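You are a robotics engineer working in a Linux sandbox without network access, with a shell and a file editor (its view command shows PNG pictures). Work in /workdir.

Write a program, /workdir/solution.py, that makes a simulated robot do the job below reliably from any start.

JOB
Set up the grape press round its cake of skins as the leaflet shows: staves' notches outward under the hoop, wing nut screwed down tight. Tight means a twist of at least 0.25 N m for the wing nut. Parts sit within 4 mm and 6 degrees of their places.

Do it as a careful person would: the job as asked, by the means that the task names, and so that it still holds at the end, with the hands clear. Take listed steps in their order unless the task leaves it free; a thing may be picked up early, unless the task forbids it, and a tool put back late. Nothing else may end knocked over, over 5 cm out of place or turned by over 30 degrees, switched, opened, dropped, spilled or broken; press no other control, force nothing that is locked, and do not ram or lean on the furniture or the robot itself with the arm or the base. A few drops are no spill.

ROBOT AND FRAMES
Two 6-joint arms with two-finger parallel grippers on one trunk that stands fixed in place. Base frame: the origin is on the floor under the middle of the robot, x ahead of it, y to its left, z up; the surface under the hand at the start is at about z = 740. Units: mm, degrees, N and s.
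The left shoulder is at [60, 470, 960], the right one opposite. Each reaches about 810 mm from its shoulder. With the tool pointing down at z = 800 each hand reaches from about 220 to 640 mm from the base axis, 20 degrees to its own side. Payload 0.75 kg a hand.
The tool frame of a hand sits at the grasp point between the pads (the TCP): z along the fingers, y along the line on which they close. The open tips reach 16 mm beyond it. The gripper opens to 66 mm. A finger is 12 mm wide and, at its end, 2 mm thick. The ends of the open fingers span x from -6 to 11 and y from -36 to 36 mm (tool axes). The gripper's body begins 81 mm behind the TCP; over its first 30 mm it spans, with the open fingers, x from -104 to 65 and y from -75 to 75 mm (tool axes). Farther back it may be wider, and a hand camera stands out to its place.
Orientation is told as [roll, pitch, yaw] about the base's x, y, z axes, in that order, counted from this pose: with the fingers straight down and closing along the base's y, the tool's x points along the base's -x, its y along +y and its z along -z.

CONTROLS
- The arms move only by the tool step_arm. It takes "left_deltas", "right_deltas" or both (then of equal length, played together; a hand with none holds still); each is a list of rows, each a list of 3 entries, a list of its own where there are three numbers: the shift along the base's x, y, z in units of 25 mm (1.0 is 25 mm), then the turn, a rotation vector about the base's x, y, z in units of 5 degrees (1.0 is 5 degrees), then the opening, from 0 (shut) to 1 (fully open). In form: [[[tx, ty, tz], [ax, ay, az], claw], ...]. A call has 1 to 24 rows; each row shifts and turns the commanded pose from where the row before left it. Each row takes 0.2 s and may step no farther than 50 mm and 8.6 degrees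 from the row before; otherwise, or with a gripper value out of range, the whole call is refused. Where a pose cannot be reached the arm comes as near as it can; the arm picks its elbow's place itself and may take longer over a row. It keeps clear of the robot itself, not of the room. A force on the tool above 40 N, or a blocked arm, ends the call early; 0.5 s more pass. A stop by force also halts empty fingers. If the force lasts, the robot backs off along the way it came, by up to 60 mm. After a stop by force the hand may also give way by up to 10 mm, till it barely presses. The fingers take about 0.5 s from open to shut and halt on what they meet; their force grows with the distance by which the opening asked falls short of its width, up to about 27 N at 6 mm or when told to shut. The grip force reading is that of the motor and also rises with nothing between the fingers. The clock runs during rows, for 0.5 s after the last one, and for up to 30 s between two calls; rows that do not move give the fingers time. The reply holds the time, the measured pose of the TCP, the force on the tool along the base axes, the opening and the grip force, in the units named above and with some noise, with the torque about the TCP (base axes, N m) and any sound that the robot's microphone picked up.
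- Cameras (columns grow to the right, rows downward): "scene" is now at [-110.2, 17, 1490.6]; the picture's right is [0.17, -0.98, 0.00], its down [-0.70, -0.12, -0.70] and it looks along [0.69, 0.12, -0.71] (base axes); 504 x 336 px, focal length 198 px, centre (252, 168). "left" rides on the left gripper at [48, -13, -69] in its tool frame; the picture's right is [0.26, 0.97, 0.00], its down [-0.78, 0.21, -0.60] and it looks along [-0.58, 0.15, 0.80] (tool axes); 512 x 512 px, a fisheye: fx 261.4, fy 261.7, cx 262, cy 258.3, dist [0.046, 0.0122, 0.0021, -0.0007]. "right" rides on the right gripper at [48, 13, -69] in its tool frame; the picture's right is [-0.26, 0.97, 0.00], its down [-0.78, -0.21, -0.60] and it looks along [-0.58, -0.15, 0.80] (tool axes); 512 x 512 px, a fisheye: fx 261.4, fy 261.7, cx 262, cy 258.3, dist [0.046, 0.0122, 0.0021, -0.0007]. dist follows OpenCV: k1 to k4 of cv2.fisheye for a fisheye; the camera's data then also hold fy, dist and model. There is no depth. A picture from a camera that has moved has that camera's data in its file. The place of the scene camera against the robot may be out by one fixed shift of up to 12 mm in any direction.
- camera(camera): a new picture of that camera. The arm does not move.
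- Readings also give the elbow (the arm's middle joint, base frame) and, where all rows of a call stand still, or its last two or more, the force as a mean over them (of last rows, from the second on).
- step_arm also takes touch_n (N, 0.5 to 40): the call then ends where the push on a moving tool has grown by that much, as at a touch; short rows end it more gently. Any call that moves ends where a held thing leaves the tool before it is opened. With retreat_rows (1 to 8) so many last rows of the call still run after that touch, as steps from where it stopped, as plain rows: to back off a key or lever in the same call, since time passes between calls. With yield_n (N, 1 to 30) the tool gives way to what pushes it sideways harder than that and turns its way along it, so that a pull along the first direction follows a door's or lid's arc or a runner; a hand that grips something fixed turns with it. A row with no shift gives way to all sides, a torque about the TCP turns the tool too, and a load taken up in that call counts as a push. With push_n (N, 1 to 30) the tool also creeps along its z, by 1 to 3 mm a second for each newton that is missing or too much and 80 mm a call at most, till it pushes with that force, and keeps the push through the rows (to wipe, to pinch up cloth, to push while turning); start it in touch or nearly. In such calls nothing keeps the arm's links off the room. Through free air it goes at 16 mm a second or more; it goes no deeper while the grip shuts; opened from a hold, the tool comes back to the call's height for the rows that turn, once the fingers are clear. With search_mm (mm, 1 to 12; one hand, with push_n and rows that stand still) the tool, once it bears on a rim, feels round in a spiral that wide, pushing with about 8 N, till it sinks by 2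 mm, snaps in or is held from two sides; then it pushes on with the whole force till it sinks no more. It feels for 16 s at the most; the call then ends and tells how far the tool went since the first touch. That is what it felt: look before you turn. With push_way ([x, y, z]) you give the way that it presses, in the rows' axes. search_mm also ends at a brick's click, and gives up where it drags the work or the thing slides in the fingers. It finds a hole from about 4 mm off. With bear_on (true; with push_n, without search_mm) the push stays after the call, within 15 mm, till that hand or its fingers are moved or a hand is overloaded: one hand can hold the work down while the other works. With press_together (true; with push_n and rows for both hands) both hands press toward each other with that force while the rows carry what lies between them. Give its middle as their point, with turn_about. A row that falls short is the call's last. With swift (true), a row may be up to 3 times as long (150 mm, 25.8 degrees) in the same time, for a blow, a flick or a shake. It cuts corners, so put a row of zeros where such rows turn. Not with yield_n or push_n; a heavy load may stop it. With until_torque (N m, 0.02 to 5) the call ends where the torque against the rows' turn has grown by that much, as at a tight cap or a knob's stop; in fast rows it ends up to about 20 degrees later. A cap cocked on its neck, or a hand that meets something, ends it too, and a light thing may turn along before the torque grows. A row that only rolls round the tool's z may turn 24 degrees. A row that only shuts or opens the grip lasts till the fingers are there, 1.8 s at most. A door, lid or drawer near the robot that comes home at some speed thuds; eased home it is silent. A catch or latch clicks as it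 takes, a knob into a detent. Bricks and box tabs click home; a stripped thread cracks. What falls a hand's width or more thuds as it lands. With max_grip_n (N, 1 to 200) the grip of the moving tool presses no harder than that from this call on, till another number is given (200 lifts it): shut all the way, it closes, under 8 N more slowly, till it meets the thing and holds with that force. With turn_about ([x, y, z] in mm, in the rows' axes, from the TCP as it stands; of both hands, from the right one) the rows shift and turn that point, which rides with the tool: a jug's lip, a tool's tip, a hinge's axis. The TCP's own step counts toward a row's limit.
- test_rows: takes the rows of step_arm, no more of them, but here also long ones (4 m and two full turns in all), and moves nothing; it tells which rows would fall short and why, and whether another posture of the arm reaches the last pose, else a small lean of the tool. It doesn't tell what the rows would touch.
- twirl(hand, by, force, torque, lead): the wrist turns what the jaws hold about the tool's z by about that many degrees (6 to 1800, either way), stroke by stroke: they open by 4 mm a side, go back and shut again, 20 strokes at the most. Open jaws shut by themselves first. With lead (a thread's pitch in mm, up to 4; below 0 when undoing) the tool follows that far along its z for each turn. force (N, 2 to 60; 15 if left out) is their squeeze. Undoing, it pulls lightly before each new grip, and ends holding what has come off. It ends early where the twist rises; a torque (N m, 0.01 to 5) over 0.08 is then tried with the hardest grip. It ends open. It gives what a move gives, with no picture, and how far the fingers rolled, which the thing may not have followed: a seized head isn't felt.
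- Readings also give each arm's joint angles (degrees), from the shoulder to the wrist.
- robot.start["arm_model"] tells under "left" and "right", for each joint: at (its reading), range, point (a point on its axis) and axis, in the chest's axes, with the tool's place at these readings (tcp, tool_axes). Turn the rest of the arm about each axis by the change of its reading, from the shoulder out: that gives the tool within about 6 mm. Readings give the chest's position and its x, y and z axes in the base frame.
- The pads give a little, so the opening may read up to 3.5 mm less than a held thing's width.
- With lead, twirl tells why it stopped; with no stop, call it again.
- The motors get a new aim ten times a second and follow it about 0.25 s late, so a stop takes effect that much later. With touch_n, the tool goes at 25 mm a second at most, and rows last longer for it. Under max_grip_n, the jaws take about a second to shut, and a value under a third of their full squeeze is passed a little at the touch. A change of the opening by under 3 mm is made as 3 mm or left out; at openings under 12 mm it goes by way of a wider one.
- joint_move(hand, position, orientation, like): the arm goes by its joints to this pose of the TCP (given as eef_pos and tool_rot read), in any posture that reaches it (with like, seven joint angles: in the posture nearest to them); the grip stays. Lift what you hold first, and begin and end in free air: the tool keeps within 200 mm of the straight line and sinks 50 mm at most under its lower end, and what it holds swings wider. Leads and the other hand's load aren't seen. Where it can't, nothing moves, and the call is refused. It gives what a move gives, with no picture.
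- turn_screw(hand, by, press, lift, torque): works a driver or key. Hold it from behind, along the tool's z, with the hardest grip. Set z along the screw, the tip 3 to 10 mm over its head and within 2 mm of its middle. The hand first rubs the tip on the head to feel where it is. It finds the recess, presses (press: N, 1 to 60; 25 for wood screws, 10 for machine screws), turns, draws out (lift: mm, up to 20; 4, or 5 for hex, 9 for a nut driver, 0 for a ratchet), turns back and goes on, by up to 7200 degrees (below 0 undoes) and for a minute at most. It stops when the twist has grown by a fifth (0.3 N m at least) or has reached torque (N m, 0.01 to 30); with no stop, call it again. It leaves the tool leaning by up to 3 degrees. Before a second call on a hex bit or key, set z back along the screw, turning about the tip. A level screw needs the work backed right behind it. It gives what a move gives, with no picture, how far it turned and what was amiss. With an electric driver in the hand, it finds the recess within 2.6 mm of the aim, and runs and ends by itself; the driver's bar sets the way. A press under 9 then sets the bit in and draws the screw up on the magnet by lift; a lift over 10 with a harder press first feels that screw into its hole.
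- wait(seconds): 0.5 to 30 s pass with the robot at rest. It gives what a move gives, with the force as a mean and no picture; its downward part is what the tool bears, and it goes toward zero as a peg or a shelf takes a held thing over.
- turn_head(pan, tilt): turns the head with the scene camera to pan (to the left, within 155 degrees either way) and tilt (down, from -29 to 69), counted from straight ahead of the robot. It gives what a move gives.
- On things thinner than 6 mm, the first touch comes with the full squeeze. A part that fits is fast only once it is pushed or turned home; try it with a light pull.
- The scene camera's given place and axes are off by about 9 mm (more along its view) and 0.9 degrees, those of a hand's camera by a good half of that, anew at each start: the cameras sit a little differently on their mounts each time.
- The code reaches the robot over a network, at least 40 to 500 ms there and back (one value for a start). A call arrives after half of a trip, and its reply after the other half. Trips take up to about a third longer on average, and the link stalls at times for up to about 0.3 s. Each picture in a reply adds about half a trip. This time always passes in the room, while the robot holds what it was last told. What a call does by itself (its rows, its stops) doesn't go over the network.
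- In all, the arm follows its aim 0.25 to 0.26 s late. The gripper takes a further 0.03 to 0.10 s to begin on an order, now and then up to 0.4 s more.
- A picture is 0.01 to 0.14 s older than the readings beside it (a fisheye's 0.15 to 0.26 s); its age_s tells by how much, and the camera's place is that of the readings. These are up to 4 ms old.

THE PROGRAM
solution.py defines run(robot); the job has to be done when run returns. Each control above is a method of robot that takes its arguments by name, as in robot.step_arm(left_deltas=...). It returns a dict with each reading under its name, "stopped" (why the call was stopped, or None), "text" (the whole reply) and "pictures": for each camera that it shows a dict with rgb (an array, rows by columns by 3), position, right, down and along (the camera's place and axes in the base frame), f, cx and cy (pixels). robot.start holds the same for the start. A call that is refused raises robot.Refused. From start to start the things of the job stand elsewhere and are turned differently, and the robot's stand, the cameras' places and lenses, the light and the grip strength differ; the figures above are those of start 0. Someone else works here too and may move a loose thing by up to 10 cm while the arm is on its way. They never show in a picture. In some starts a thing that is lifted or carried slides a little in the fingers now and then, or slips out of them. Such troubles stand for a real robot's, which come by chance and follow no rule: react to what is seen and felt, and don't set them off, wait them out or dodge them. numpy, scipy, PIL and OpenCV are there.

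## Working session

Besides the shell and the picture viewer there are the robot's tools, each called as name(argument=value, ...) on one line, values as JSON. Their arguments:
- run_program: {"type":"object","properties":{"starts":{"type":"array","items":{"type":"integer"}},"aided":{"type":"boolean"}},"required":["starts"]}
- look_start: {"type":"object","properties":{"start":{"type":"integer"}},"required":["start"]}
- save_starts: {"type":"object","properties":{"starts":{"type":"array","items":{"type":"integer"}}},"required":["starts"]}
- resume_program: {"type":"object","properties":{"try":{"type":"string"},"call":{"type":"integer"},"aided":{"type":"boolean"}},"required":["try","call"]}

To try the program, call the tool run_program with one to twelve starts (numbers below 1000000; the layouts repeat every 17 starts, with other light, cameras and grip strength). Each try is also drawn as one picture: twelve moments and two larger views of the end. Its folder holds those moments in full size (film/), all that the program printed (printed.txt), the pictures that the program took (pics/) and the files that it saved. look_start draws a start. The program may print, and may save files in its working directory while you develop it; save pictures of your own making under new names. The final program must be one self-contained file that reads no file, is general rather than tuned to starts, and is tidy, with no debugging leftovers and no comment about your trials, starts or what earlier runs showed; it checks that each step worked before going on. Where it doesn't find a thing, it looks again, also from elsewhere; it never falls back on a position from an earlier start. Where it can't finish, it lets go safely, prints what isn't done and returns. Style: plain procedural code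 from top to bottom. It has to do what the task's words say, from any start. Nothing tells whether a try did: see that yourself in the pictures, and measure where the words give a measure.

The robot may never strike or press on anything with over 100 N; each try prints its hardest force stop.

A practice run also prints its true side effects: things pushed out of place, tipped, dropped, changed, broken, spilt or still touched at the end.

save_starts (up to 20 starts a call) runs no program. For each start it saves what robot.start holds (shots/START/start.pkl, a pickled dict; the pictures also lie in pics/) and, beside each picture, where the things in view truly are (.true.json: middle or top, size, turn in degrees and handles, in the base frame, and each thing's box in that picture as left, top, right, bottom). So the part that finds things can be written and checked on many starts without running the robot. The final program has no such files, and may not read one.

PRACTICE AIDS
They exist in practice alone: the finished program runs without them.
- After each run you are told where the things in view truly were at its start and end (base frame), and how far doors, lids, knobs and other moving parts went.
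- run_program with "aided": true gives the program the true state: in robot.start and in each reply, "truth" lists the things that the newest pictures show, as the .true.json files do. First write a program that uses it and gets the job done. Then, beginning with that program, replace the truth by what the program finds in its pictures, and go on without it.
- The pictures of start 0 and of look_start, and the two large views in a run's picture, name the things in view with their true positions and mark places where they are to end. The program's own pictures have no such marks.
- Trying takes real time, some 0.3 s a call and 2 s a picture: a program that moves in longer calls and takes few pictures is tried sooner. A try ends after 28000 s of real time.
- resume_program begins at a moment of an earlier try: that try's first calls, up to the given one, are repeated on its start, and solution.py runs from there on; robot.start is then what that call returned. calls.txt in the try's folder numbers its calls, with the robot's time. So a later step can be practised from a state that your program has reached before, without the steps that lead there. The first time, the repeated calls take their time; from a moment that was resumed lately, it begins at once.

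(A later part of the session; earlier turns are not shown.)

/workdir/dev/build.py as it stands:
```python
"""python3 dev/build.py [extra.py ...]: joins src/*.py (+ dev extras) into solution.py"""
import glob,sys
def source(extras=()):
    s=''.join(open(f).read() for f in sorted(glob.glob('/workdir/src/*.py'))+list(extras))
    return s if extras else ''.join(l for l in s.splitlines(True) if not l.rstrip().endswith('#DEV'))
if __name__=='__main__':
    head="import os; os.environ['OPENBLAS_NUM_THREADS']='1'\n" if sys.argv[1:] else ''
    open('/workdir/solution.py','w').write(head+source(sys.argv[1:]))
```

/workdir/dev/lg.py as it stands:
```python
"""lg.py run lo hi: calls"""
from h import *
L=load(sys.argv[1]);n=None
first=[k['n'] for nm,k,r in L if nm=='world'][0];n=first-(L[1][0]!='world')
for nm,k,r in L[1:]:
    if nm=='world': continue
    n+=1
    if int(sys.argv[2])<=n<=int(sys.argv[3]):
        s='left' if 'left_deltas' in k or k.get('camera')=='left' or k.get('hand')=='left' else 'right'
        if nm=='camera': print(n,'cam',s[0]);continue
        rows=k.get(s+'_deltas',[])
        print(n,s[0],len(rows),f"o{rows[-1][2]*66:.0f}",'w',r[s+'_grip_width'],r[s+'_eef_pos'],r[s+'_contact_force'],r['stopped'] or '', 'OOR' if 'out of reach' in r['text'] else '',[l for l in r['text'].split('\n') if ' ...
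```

```bash
cd /workdir; grep -n "" runs/041_start87/out.txt | sed -n '125,260p' | cut -c1-200
```

```text
125:[809 1744s]   lower -1 [ 0.3 -0.2  0.8] [-0.2 -0.4  0.5 -0.2  0.7 -0.2] [ 0.3 -0.5  9.3]
126:[812 1749s]   seated? [ 0.3 -0.5  0.7  0.5  0.2  0.1] ('true-base', array([ 20.,  -2., 148.]), 86.0, 0, 'est', array([ 20.7,  -2. , 148.1]))
127:[812 1749s] checkpoint block1
128:[812 1749s] block right 24 lean 10.0 way 0 0 22 cost 4.6  [ 304.2 -529.1  750.9]
129:[827 1773s]   pick True 23.0 [-0.6 -0.1 -0.7 -0.9 -0.2  0.8]
130:[833 1787s]   aligned [-0.4  1.4 12.2  0.2  0.6 -0.2] [-0.4  0.5 -3.6] [-0.3  0.  -1.2 -0.7  0.3  0.8]
131:[835 1790s]   lower -1 [1.1 1.8 1. ] [ 0.4  1.5  0.   0.1  0.7 -0.1] [-2.7 -1.8  8.7]
132:[838 1796s]   seated? [ 1.1  1.1  1.5  0.1 -2.   0. ] ('true-base', array([-21.,   0., 148.]), -94.0, 0, 'est', array([-20.7,   0.3, 148.8]))
133:[849 1829s]   blocks [ 0.2 -0.8  0.6] [0.8 1.  0. ] block(20.1,-0.6,148,0,0) block(-20.9,-1.5,148,0,0)
134:[849 1829s] checkpoint plate0
135:[849 1829s] pressure plate right 34 lean 20.0 way 60 0 22 cost 1.9  [ 557.6 -532.7  751.3]
136:[863 1851s]   pick True 32.9 [ 0.1  0.1 -0.7  0.6 -0.1  0.8]
137:[884 1881s]   aligned [ 0.3 -0.  50.7  0.1 -0.2 -0.3] [-3.3 -5.5 -3.5] [ 0.1  0.1 -0.9  0.7  0.2  2.3]
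138:[886 1884s]   lower 37 [-0.8 -0.5 38.8] [-0.7 -0.4 38.7  0.1 -0.2 -0. ] [-0.2  0.   0.3]
139:[888 1889s]   lower 18 [-1.1 -0.1 19.7] [-1.1 -0.1 18.7 -0.1  0.4 -0.2] [0.3 0.  0.5]
140:[890 1894s]   lower -1 [-1.1 -0.3  0.3] [-0.7 -0.3  0.5 -0.  -0.4 -0.4] [-1.7 -1.3  1.4]
141:[893 1899s]   seated? [ 0.  -0.1  0.6 -0.2  0.4 -0.6] ('true-base', array([  0.,   0., 170.]), -132.0, 0, 'est', array([ -0.4,  -0.3, 169.9]))
142:[905 1933s]   blocks [-0.2 -0.5  0.8] [0.9 1.1 0.4] block(20.1,-0.6,148,0,0) block(-20.9,-1.5,148,0,0)
143:[905 1933s] checkpoint nut0
144:[905 1933s] wing nut right 32.2 lean 20.0 way 0 0 22 cost 2.1  [ 537.9 -134.6  757. ]
145:[921 1956s]   pick True 31.3 [ 0.  -0.1 -0.7  0.1 -0.1  0.4]
146:[926 1964s]   aligned [-0.3  0.1 12.8  0.1  0.   0.2] [ 0.5  1.3 -4.6] [ 0.  -0.1 -0.7  0.1  0.   0.4]
147:[928 1968s]   pressed [-0.1  0.1 -0.6  0.2  0.   0.1] [ 0.  -0.6  4.9] [ 0.2 -0.1 -0.9  0.   0.2  0.5]
148:[931 1974s]   seated? [ 0.4 -0.1 -0.4  0.3 -0.   0. ] ('true-base', array([  0.,   0., 209.]), -124.0, 0, 'est', array([ -0.7,  -0.6, 209.6]))
149:[1079 2340s]     twist 0.09 69.5 [-1.9 -2.9 -1.3]
150:[1080 2342s]     twist 0.24 69.8 [0.7 0.3 1.2]
151:[1081 2343s]     twist 0.4 70.8 [0.5 0.4 0.6]
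152:[1082 2344s]     twist 0.42 72.2 [3.5 2.3 3.3]
153:[1083 2346s]     twist 0.5 73.8 [2.1 2.3 3.5]
154:[1093 2364s]     twist 0.03 73.4 [-1.2 -1.4 -1.7]
155:[1094 2366s]     twist 0.2 73.6 [1.5 1.2 0.7]
156:[1095 2367s]     twist 0.47 74.3 [ 1.3 -0.4  0.1]
157:[1102 2383s]     twist 0.0 74.6 [-1.  -1.5 -0.2]
158:[1103 2384s]     twist 0.22 74.7 [1.8 0.5 1.3]
159:[1104 2385s]     twist 0.42 75.3 [2.4 1.5 1.6]
160:[1105 2387s]     twist 0.56 76.5 [ 0.  -0.3 -1.3]
161:[1113 2403s]     twist 0.02 75.3 [-0.5  0.5 -0.3]
162:[1114 2404s]     twist 0.17 76.0 [-1.  -0.9 -0.9]
163:[1115 2406s]     twist 0.39 76.5 [ 0.  -0.7  0.1]
164:[1116 2407s]     twist 0.55 77.3 [1.8 1.5 1.2]
165:[1130 2432s]     twist 0.07 78.2 [-0.9 -1.7 -1.1]
166:[1131 2434s]     twist 0.26 78.4 [0.7 1.  0.6]
167:[1132 2435s]     twist 0.47 78.9 [-0.4  0.  -0.7]
168:[1140 2451s]     twist 0.01 78.9 [-1.3 -1.5 -0.2]
169:[1141 2453s]     twist 0.27 78.9 [0.3 0.4 0.5]
170:[1142 2454s]     twist 0.47 79.5 [-1.3 -4.1 -3.9]
171:[1150 2471s]     twist 0.01 78.3 [-1.3 -1.  -0.3]
172:[1151 2472s]     twist 0.26 78.3 [0.4 1.1 1. ]
173:[1152 2474s]     twist 0.49 78.8 [0.5 0.5 1.5]
174:[1160 2490s]     twist 0.04 78.5 [ 0.3 -2.2 -0.7]
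175:[1161 2491s]     twist 0.26 78.7 [1.  2.3 0.7]
176:[1162 2493s]     twist 0.46 79.4 [-1.4 -3.1 -3.2]
177:[1169 2508s]     twist 0.0 79.4 [-1.1 -2.  -1.1]
178:[1170 2509s]     twist 0.24 79.6 [1.7 0.5 1.7]
179:[1171 2511s]     twist 0.4 80.2 [-1.7 -2.7 -3.4]
180:[1172 2512s]     twist 0.69 80.8 [4.1 4.5 5.8]
181:[1182 2531s]     twist 0.03 80.2 [ 0.5 -0.3  0. ]
182:[1183 2532s]     twist 0.29 80.3 [2.1 2.  0.3]
183:[1184 2534s]     twist 0.46 80.8 [-1.3 -3.5 -3.9]
184:[1185 2535s]     twist 0.65 81.6 [-1.7 -2.6 -2.8]
185:[1196 2555s]     twist 0.03 81.3 [-0.7 -0.3 -0.2]
186:[1197 2556s]     twist 0.29 81.4 [2.9 4.9 4.4]
187:[1198 2557s]     twist 0.49 81.9 [-2.2 -4.2 -2.9]
188:[1209 2578s]     twist 0.05 81.4 [-0.6 -1.9  0.6]
189:[1210 2579s]     twist 0.31 81.5 [-1.5 -1.5 -0.8]
190:[1211 2580s]     twist 0.5 82.0 [-1.2 -2.9 -2.3]
191:[1222 2601s]     twist 0.06 82.7 [ 0.6 -1.6  0. ]
192:[1223 2602s]     twist 0.29 82.8 [1.2 0.8 0.7]
193:[1224 2603s]     twist 0.43 83.2 [-1.9 -3.3 -2.7]
194:[1225 2605s]     twist 0.65 84.1 [-1.4 -3.8 -3.2]
195:Not done: tightening the nut, keeping the blocks even
196:[1229 2616s] base [368.  -8.] -94.0 est[-1.1 -0.3] 61/0 61/0 61/0 61/0 60/0 61/0 62/0 61/0 hoop(0.0,0.0,115,0,0) board(-0.0,-28.1,120,0,0) block(20.0,0.4,148,0,0) board(1.1,27.1,120,0,0) block(-20
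197:[1229 2616s] real 2517 cpu 400
```

```bash
cd /workdir; cut -c1-190 runs/041_start85/out.txt
```

```text
[30 104s] checkpoint stave0
[30 104s] stave left 7 lean 50.0 way 0 0 22 cost 3.4  [611.5 289.1 791. ]
[46 152s]   pick True 5.9 [-1.   0.8  0.8 -0.9  0.4 -1.5]
[46 152s] DROP stave 12 39 from [612.  292.  837.2]
[47 159s]   dropped at [557.6 264.1 946.8]
[47 159s]   LOST
[55 177s] stave left 7 lean 40.0 way -15 0 29.5 cost 5.6  [418.1 424.6 791.2]
[70 207s]   pick True 5.9 [-1.5  0.2  1.  -0.2  1.   0. ]
[84 241s]   entry -1 0.6 [-0.7  4.5 14.2] [ 0.3 -1.5  9.3] [-0.3 -2.   8.8] [ 7.4 -7.8 -2.1] felt 1.8 True [-0.2  0.8  0.6]
[87 246s]   seated? [ 0.2 -0.2  0.2  0.   0.   0.7] ('true-base', array([ 61., -11.,  77.]), -10.0, 0, 'est', array([ 60.3, -12.1,  77.2]))
[87 246s] checkpoint stave1
[87 246s] stave left 7 lean 30.0 way 15 0 29.5 cost 5.3  [556.7 160.4 790.8]
[101 270s]   pick False 36.8 
[107 283s] stave left 7 lean 30.0 way 0 0 22 cost 3.6  [554.4 162.1 791. ]
[120 305s]   pick True 5.9 [ 1.4  0.   0.8  0.2 -1.3  0.2]
[132 330s]   entry -1 1 [-0.2  3.9 11.9] [-0.1 -1.   8.9] [ 0.7 -3.2  5.9] [ 6.2 -5.3 -1.6] felt 3.9 True [ 0.1 -0.9  3.2]
[135 335s]   seated? [ 0.1 -0.5  0.4 -0.6 -0.2  0. ] ('true-base', array([50., 35., 77.]), 35.0, 0, 'est', array([51.4, 33.5, 77.4]))
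[135 335s] checkpoint stave2
[135 335s] stave left 7 lean 0.0 way 0 0 22 cost 9.0 stop [360.1 492.9 791. ]
[148 382s]   pick True 5.9 [-0.4  0.7  1.5  0.7  0.5 -0.1]
[156 404s]   before release [-0.9  0.1 -0.7 -0.  -0.  -0.2] [ 2.  -4.5 -1.8]
[159 408s]   set down True [290.  90.]
[159 408s] stave right 7 lean 30.0 way 0 0 22 cost 2.6  [288.8  89.5 790.9]
[174 441s]   pick True 5.9 [-0.9 -0.2 -0.7 -0.  -0.1 -0. ]
[184 466s]   entry 1 1 [-0.7 -3.6 12.8] [-1.2  0.6  8.8] [0.6 2.2 8.1] [ 5.2  5.4 -1.4] felt 1.5 True [0.3 0.1 0.5]
[187 471s]   seated? [ 0.2  0.3  0.4  0.2 -0.   0. ] ('true-base', array([ 35., -50.,  77.]), -56.0, 0, 'est', array([ 34.1, -51.1,  77.4]))
[187 471s] checkpoint stave3
[187 471s] stave left 7 lean 15.0 way 0 0 22 cost 4.6  [510.1 172.9 791.2]
[207 509s]   pick True 5.9 [ 0.4  0.1  1.3 -0.1  0.1  0.1]
[218 535s]   entry -1 1 [-1.8  4.6 11.4] [-1.6 -0.3 10.2] [ 0.2 -2.6  9.9] [ 5.1 -6.6 -0.9] felt 2.2 True [0.  0.1 3.8]
[221 540s]   seated? [-0.1 -0.1  0.3  0.2 -0.1 -0.2] ('true-base', array([11., 60., 77.]), 80.0, 0, 'est', array([11.9, 59.9, 77.3]))
[221 540s] checkpoint stave4
[221 540s] stave left 7 lean 45.0 way 0 0 22 cost 2.9  [608.2 206.9 790.9]
[239 568s]   pick True 5.9 [ 2.1  0.7  1.4 -1.7 -1.3 -1.3]
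[253 604s]   entry 1 1 [ 0.4 -4.8 12.9] [-0.   0.3  8.6] [-0.5  1.9  7.3] [ 2.7 -7.2 -1.6] felt 2.1 True [-0.3 -1.   1.7]
[256 608s]   seated? [-0.2  0.3  0.4  0.3  0.  -0.5] ('true-base', array([-10., -60.,  77.]), -100.0, 0, 'est', array([-11.1, -59.9,  77.4]))
[256 608s] checkpoint stave5
[256 608s] stave right 7 lean 40.0 way 0 0 22 cost 3.4  [ 633.6 -104.8  791. ]
[272 642s]   pick True 5.9 [ 0.2 -0.5  0.5  0.1  0.7  0.1]
[284 670s]   entry -1 1 [-0.5  6.5 12.7] [-0.5  0.   9.3] [-1.1 -0.5  7. ] [ 2.8  7.8 -3.4] felt 3.5 True [0.2 1.2 2.3]
[287 675s]   seated? [ 0.  -0.4  0.4 -0.1 -0.   0.5] ('true-base', array([-34.,  50.,  77.]), 125.0, 0, 'est', array([-33.7,  51.1,  77.4]))
[287 675s] checkpoint stave6
[287 675s] stave left 7 lean 35.0 way 0 0 22 cost 5.0  [592.7  69.2 791. ]
[303 708s]   pick True 5.9 [ 2.2  0.6  2.7 -1.8 -2.5 -2.7]
[315 739s]   entry 1 1 [-0.5 -5.1  9.9] [-0.3  3.1 10.8] [ 1.1  2.3 11.2] [ 3.1 -5.9  0.2] felt 11.1 True [ 0.9  4.8 10.7]
[325 760s]   entry 1 0.6 [-0.2 -4.2 10.3] [-1.6  2.4  9.3] [-1.2  2.3  8.8] [ 2.9 -5.5 -1. ] felt 8.8 True [-1.8  0.8  7.2]
[328 764s]   seated? [ 3.7  6.6  6.2 -4.2  4.4 -1.2] ('true-base', array([-44., -49.,  84.]), -146.0, 21, 'est', array([-50.4, -41.5,  83.2]))
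[328 764s]   not seen in seat
[333 780s]   not seen in seat
[336 787s]   seated? [  7.1   4.4   3.  -12.8   8.7   3.9] ('true-base', array([-44., -49.,  84.]), -146.0, 21, 'est', array([-54.4, -41.6,  79.9]))
[336 787s]   not seen in seat
[402 1019s] stave NO PLAN [array([488.2, 277.9, 754.3])]
[406 1035s] stave NO PLAN [array([488.2, 278.2, 754.8])]
[473 1284s] stave left 38 lean 50.0 way 0 0 22 cost 13.2 stop [481.  275.7 756.6]
[494 1333s]   pick True 37.1 [ 0.7 -0.1  0.3 -0.9 -0.3  1.3]
[506 1362s]   before release [ 0.1 -0.6  0.5  0.1 -0.1  0.3] [0.7 0.1 0.7]
[509 1366s]   set down True [593. 330.]
[509 1366s] stave left 7 lean 30.0 way 0 0 22 cost 2.5  [591.2 328.8 791.1]
[525 1392s]   pick True 5.9 [ 0.   0.4 -0.5 -0.1  0.1  0.1]
[548 1427s]   align: off [ 6.1  1.3  2.2  0.4 -2.   0.4]
[548 1427s] DROP stave 4 5 from [361.2 -40.7 842.9]
[549 1431s]   dropped at [389.9 -20.3 857.5]
[549 1431s]   LOST
[618 1661s] stave NO PLAN []
[683 1912s] stave NO PLAN []
[683 1912s] FAILED stave
Not done: the staves, the hoop, the boards, the blocks, the plate, starting the nut, tightening the nut, keeping the blocks even
[684 1921s] base [423.   5.] -100.0 est[-3.4 -5.9] 59/5 66/30 61/0 60/0 62/0 61/0 61/0
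[684 1921s] real 1803 cpu 464
```

```bash
cd /workdir/dev; cat pn.py; cat h.py | head -60; python3 lg.py 041:85 310 340 | cut -c1-200
```

```text
"""pn.py half cols size run:start,n,n ...: chosen pictures with the estimates"""
from h import *
a=sys.argv;z,c,size=map(int,a[1:4]);ims=[]
for spec in a[4:]:
    run,*ns=spec.split(',')
    for n,get in pictures(run):
        if str(n) in ns:
            pic=get();h=pic.arm.held
            im=drawn(pic,None,size,None if z==256 else (pixel(pic,apply(inv(where(pic.camera)),apply(where(h),(0,0,30)) if h and h.kind is STAVE else middle_of(h) if h else apply(where(pic.arm),PAD))),z));cv2.putText(im,f'{run} {n}',(3,14),0,.5,(255,255,0));ims.append(im)
sheet(ims,min(c,len(ims)))
"""offline harness: from h import *; sol = the solution's namespace"""
import os; os.environ['OPENBLAS_NUM_THREADS']='1'
import sys,pickle,time,glob; sys.path.insert(0,'/workdir/dev')
import build
open(f'/workdir/tmp/sol{os.getpid()}','w').write(build.source(['/workdir/dev/rec.py']));os.replace(f'/workdir/tmp/sol{os.getpid()}','/workdir/tmp/sol.py');sys.path.insert(0,'/workdir/tmp')
from sol import *
import sol
cv2.setNumThreads(1)
def load(run):
    run=run.replace(":","_start")
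    out=[]
    with open(sorted(glob.glob(f'/workdir/runs/{run}*/log.pkl'))[0],'rb') as f:
        while 1:
            try: out.append(pickle.load(f))
            except EOFError: return out
def drawn(pic,things=None,size=512,box=None):
    im=(255*(pic.smooth[:,:,::-1]/255.)**0.65).astype('u1')
    c,h=(np.array([256,256.]),256) if box is None else box
    s=size/(2*h);M=np.array([[s,0,size/2-s*c[0]],[0,s,size/2-s*c[1]]]);im=cv2.warpAffine(im,M,(size,size),flags=cv2.INTER_CUBIC if s>1 else cv2.INTER_AREA)
    for t in world.things if things is None else things:
        T=where(t);r=outline(pic,t.kind.solids,inv(where(pic.camera))@T,occluders(pic,t.kind,T,[t]),4 if s<2 else 2.5)
        for u in r.uv@M[:,:2].T+M[:,2]: cv2.circle(im,(int(round(u[0])),int(round(u[1]))),0 if s<3 else 1,(0,255,0),-1)
    return im[::-1,::-1].copy()
def sheet(ims,c,name='/workdir/tmp/a.png'):
    ims=list(ims)
    while len(ims)%c: ims.append(ims[0]*0)
    cv2.imwrite(name,np.vstack([np.hstack(ims[i:i+c]) for i in range(0,len(ims),c)]))
def pictures(run,after=True):
    """yields (call number, pic) with the world as it was just after (or before) that picture was used"""
    L=load(run)
    for i,(name,k,r) in enumerate(L):
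        if name=='camera' and L[i-1][0]=='world':
            n=L[i-1][1]['n']+1;b=L[i+1][2] if after and i+1<len(L) and L[i+1][2] else L[i-1][2]
            def get(b=b,r=r,k=k,pre=L[i-1][2]):
                load_world(pre);reads=[(a.read,a.width) for a in world.arms];load_world(b)
                for a,(rd,w) in zip(world.arms,reads): a.read,a.width=rd,w
                arm=world.arms[k['camera']=='right'];world.robot=SimpleNamespace(camera=lambda camera:r,truth=r.get('truth'),n=n,last=r)
                keep=sol.fade_play
                if b is not pre: sol.fade_play=lambda arm:None
                pic=take_picture(arm);sol.fade_play=keep;return pic
            yield n,get
310 l 24 o0 w 5.9 [358.6, -40.3, 881.0] [-2.5, 3.3, 0.3]   
311 l 2 o0 w 5.9 [360.5, -39.1, 880.7] [-1.8, 2.8, 0.6]   
312 l 6 o0 w 5.9 [364.8, -46.1, 880.7] [-1.5, 4.4, 1.1]   
313 l 15 o0 w 5.9 [359.5, -32.2, 877.2] [3.1, -5.9, 0.2]   
314 l 8 o0 w 5.9 [360.8, -32.6, 876.8] [-1.6, 1.2, 9.3]   
315 cam l
316 l 6 o0 w 5.9 [361.1, -32.0, 890.7] [0.4, -0.9, -3.2]   
317 cam l
318 l 3 o0 w 5.9 [362.2, -32.5, 893.4] [-2.6, 4.5, 0.2]   
319 cam l
320 l 24 o0 w 5.9 [360.4, -30.5, 876.8] [-0.9, 4.8, 1.7]   
321 l 4 o0 w 5.9 [360.6, -35.0, 879.7] [-0.4, 0.2, 0.9]   
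322 l 6 o0 w 5.9 [365.4, -40.2, 878.4] [-0.7, 4.6, -0.3]   
323 l 10 o0 w 5.9 [362.4, -31.8, 875.3] [2.9, -5.5, -1.0]   
324 l 7 o0 w 5.9 [363.8, -32.8, 875.1] [0.2, -0.6, 7.4]   
325 cam l
326 l 3 o19 w 18.9 [362.0, -33.7, 874.3] [1.2, -0.3, 7.7]   
327 l 7 o19 w 18.9 [363.1, -33.6, 916.9] [0.5, -0.9, -3.0]   
328 cam l
329 l 24 o19 w 18.9 [261.3, 446.4, 1087.7] [2.4, 0.0, 0.9]   
330 l 2 o19 w 18.9 [254.7, 454.0, 1089.2] [2.9, -0.7, 1.5]   
331 r 22 o19 w 18.9 [354.6, -49.2, 937.7] [-2.8, -3.5, 0.7]   
332 r 3 o66 w 65.5 [355.2, -49.2, 936.7] [-2.1, -3.0, 0.2]   
333 cam r
334 r 17 o66 w 65.5 [331.4, -27.3, 893.4] [-3.3, -6.1, -0.6]   
335 r 3 o66 w 65.5 [331.5, -27.1, 893.5] [-2.1, -5.1, -0.5]   
336 cam r
337 r 4 o66 w 65.5 [339.9, -37.3, 902.4] [2.4, 4.4, -2.1]   
338 r 3 o66 w 65.5 [339.9, -37.4, 902.7] [2.7, 4.4, -1.2]   
339 cam r
340 r 16 o66 w 65.5 [233.3, -29.4, 915.4] [0.3, 5.7, -0.6]   
```

```bash
cd /workdir; cat src/b_shapes.py
```

```text
# ------------------------------------------------------------------ shapes

ON_EDGE = spin(x=90)
SLOT_RADIUS, SLOT_FLOOR, SLOT_TOP = 61.2, 26.0, 41.3
CAKE_TOP, SPINDLE_TOP = 99.8, 201.0


def polygon(apothem, sides):
    a = (np.arange(sides) + 0.5) * 2 * np.pi / sides
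    return apothem / np.cos(np.pi / sides) * np.c_[np.cos(a), np.sin(a)]


def circle(radius, sides=32):
    return polygon(radius * (1 + np.cos(np.pi / sides)) / 2, sides)


def rect(x0, x1, y0, y1):
    y0, y1 = sorted((y0, y1))
    return np.array([[x0, y0], [x1, y0], [x1, y1], [x0, y1]], float)


def prism(bottom, z0, z1, stuff="", top=None, holes=(), frame=np.eye(4)):
    """A convex solid between two outlines, with its planes and its edges."""
    top = bottom if top is None else top
    low = apply(frame, np.c_[bottom, np.full(len(bottom), z0)])
    high = apply(frame, np.c_[top, np.full(len(top), z1)])
    low2, high2 = np.roll(low, -1, 0), np.roll(high, -1, 0)
    side = np.cross(low2 - low, high - low)
    side /= norm(side, axis=1)[:, None]
    up = np.tile(frame[:3, 2], (len(low), 1))
    normals = np.vstack([side, up[0], -up[0]])
    edges = [np.stack([low, low2, side, -up], 1), np.stack([high, high2, side, up], 1),
             np.stack([low, high, side, np.roll(side, 1, 0)], 1)]
    corners = np.vstack([low, high])
    middle = corners.mean(0)
    return SimpleNamespace(
        normals=normals, offsets=(normals * np.vstack([low, high[0], low[0]])).sum(1),
        edges=np.vstack(edges + [hole.edges for hole in holes]), stuff=stuff, holes=holes,
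        corners=corners, middle=middle, radius=norm(corners - middle, axis=1).max())


def placed(solid, T):
    """A copy of the solid, standing at the pose T."""
    normals, edges = solid.normals @ T[:3, :3].T, solid.edges @ T[:3, :3].T
    edges[:, :2] += T[:3, 3]
    return SimpleNamespace(
        normals=normals, offsets=solid.offsets + normals @ T[:3, 3], edges=edges,
        stuff=solid.stuff, holes=[placed(hole, T) for hole in solid.holes],
        middle=apply(T, solid.middle), radius=solid.radius)


def outside(solid, points):
    """How far the points lie outside the solid, its holes left aside."""
    return (points @ solid.normals.T - solid.offsets).max(-1)


def skin(solid, spacing):
    """Points spread over the surface of a solid."""
    low, high = np.split(solid.corners, 2)
    layers = np.linspace(0, 1, int(norm(high - low, axis=1).max() / spacing) + 2)
    rings = [low + share * (high - low) for share in layers]
    for cap in (low, high):
        middle = cap.mean(0)
        count = int(norm(cap - middle, axis=1).max() / spacing) + 1
        rings += [middle + share * (cap - middle) for share in np.arange(count) / count]
    points = np.vstack([np.linspace(a, b, int(norm(b - a) / spacing * 1.5) + 2)
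                        for ring in rings for a, b in zip(ring, np.roll(ring, -1, 0))])
    for hole in solid.holes:
        points = points[outside(hole, points) > 0.01]
    return points[np.unique(np.round(points / spacing), axis=0, return_index=True)[1]]


def kind(name, solids, rests=(np.eye(4),), turns=360, spacing=5.0):
    """A kind of thing. Rests are the ways it lies; turns is its period in yaw."""
    cloud = np.vstack([skin(solid, spacing) for solid in solids])
    middle = (cloud.min(0) + cloud.max(0)) / 2
    rests = [raised(R, -min(apply(R, s.corners)[:, 2].min() for s in solids)) for R in rests]
    return SimpleNamespace(
        name=name, solids=solids, stuff=solids[0].stuff, rests=rests, turns=turns, cloud=cloud,
        short=0, marks=cloud[::2], middle=middle, radius=norm(cloud - middle, axis=1).max(), grips=[])


def base_solids():
    basin = prism(circle(91.5, 48), SLOT_FLOOR, 39.5, top=circle(98.7, 48))
    slots = [prism(rect(55, 68, -19.2, 19.2), SLOT_FLOOR, SLOT_TOP, frame=spin(z=45 * k))
             for k in range(8)]
    return [prism(circle(95.8, 48), 14.6, 39.5, "red", top=circle(102.3, 48), holes=[basin]),
            prism(polygon(72.3, 8), SLOT_FLOOR, SLOT_TOP, "iron", holes=slots),
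            prism(circle(50.6), SLOT_TOP, CAKE_TOP, "cake"),
            prism(circle(7.5, 16), CAKE_TOP, 196.5, "steel"),
            prism(circle(7.5, 16), 196.5, SPINDLE_TOP, "steel", top=circle(6, 16))]


def stave_solids():
    neck = [[-6.09, 79], [1.09, 79], [1.09, 94], [-2.6, 102], [-6.09, 102]]
    return [prism(rect(-6.09, 6.09, -19, 19), 0, 79, "oak"),
            prism(neck, -19, 19, "oak", frame=ON_EDGE)]


def hoop_solids():
    ring = prism(polygon(67.4, 8), 0, 18, "iron", holes=[prism(polygon(62.6, 8), 0, 18)])
    return [ring] + [prism(rect(67.4, 90.5, -6.7, 6.7), 1, 17, "iron", frame=spin(z=a))
                     for a in (0, 180)]


def board_solids():
    arc = np.linspace(-1, 1, 17) * np.arccos(0.9 / 52.5)
    notch = prism(rect(0.9, 9.3, -9.3, 9.3), 0, 13)
    return [prism(52.5 * np.c_[np.cos(arc), np.sin(arc)], 0, 13, "pine", holes=[notch]),
            prism(rect(19, 33, -40, 40), 13, 35.5, "pine"),
            prism(rect(19, 33, 35.7, 40), 35.5, 41, "pine"),
            prism(rect(19, 33, -35.7, -40), 35.5, 41, "pine")]


def plate_solids():
    bore = [prism(circle(8.2, 16), 0, 20)]
    return [prism(circle(34), 0, 6, "red", holes=bore),
            prism(circle(17, 24), 6, 20, "red", holes=bore)]


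def nut_solids():
    boss = prism(circle(16.1, 24), 0, 19.5, "brass", holes=[prism(circle(8, 16), 0, 19.5)])
    wing = [[14, 2], [30, 12], [30, 34], [20, 34], [14, 18.6]]
    return [boss] + [prism(wing, -4.1, 4.1, "brass", frame=spin(z=a) @ ON_EDGE) for a in (0, 180)]


def fingertips(width):
    """The front wedges of both fingers, in the tool frame."""
    w = width / 2
    return [prism(rect(-16.7, 16.4, s * (w + 3.9), s * (w + 19.1)), -25, 16.7, "finger",
                  top=rect(-1.9, 7.9, s * (w - 0.2), s * (w + 1.5))) for s in (1, -1)]


def finger_roots(width):
    w = width / 2
    return [solid for s in (1, -1) for solid in (
        prism(rect(-28, 30, s * (w + 5), s * (w + 25)), -46, -25, "root",
              top=rect(-17.5, 21, s * (w + 3.5), s * (w + 20))),
        prism(rect(-28, 30, s * (w + 5), s * (w + 25)), -80, -46, "root"))]


HAND_BODY = [prism(rect(-27, 30, -75, 75), -102, -78), prism(rect(-104, -25, -24, 24), -135, -81),
             prism(rect(28, 65, -25, 25), -90, -63), prism(rect(-32, 32, -32, 32), -235, -100)]

BASE = kind("press base", base_solids(), turns=45, spacing=6)
BASE.rests, BASE.marks = [np.eye(4)], BASE.cloud[norm(BASE.cloud[:, :2], axis=1) > 80]
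STAVE = kind("stave", stave_solids(),
             [np.eye(4), spin(y=-90), spin(y=90), spin(x=90), spin(x=-90)])
HOOP = kind("hoop", hoop_solids(), turns=180)
BOARD = kind("half board", board_solids())
BLOCK = kind("block", [prism(rect(-49.8, 49.8, -11.75, 11.75), 0.3, 23.8, "dark")], turns=180)
BLOCK.rests = [np.eye(4)]
PLATE = kind("pressure plate", plate_solids(), turns=15)
NUT = kind("wing nut", nut_solids(), turns=180, spacing=4)
RACK_SLOTS = [pose((x, y, 5)) for x in (-78, -26, 26, 78) for y in (-37.5, 37.5)]
RACK_HOLES = [prism(rect(-6.5, 6.5, -19.5, 19.5), 0, 13, frame=slot) for slot in RACK_SLOTS]
RACK = kind("rack", [prism(rect(-105, 105, -70, 70), 0, 18, "rack", holes=RACK_HOLES)],
            turns=180, spacing=9)
LEAFLET = kind("leaflet", [prism(rect(0, 2, -211, 211), 0, 305, "paper", frame=spin(y=29))],
               spacing=10)
JUG = kind("jug", [prism(circle(47), 0, 183, "blue")], turns=15, spacing=10)
PLATFORM = kind("platform", [prism(rect(-200, 162, -700, 700), 700, 835)], spacing=200)
BUILT = kind("built press", [prism(circle(70, 16), 40, 128), prism(circle(55, 16), 128, 165),
                             prism(rect(-7, 7, -91, 91), 106, 124)], spacing=20)
ORDER = [STAVE, HOOP, BOARD, BLOCK, PLATE, NUT]
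STOCK = [(LEAFLET, 1), (RACK, 1), (JUG, 1), (HOOP, 1), (PLATE, 1), (NUT, 1),
         (BOARD, 2), (STAVE, 8), (BLOCK, 2)]
```

```bash
cd /workdir/dev; python3 pn.py 110 3 440 041:85,315,319,325,328,333,336
```

```text
(no output)
```

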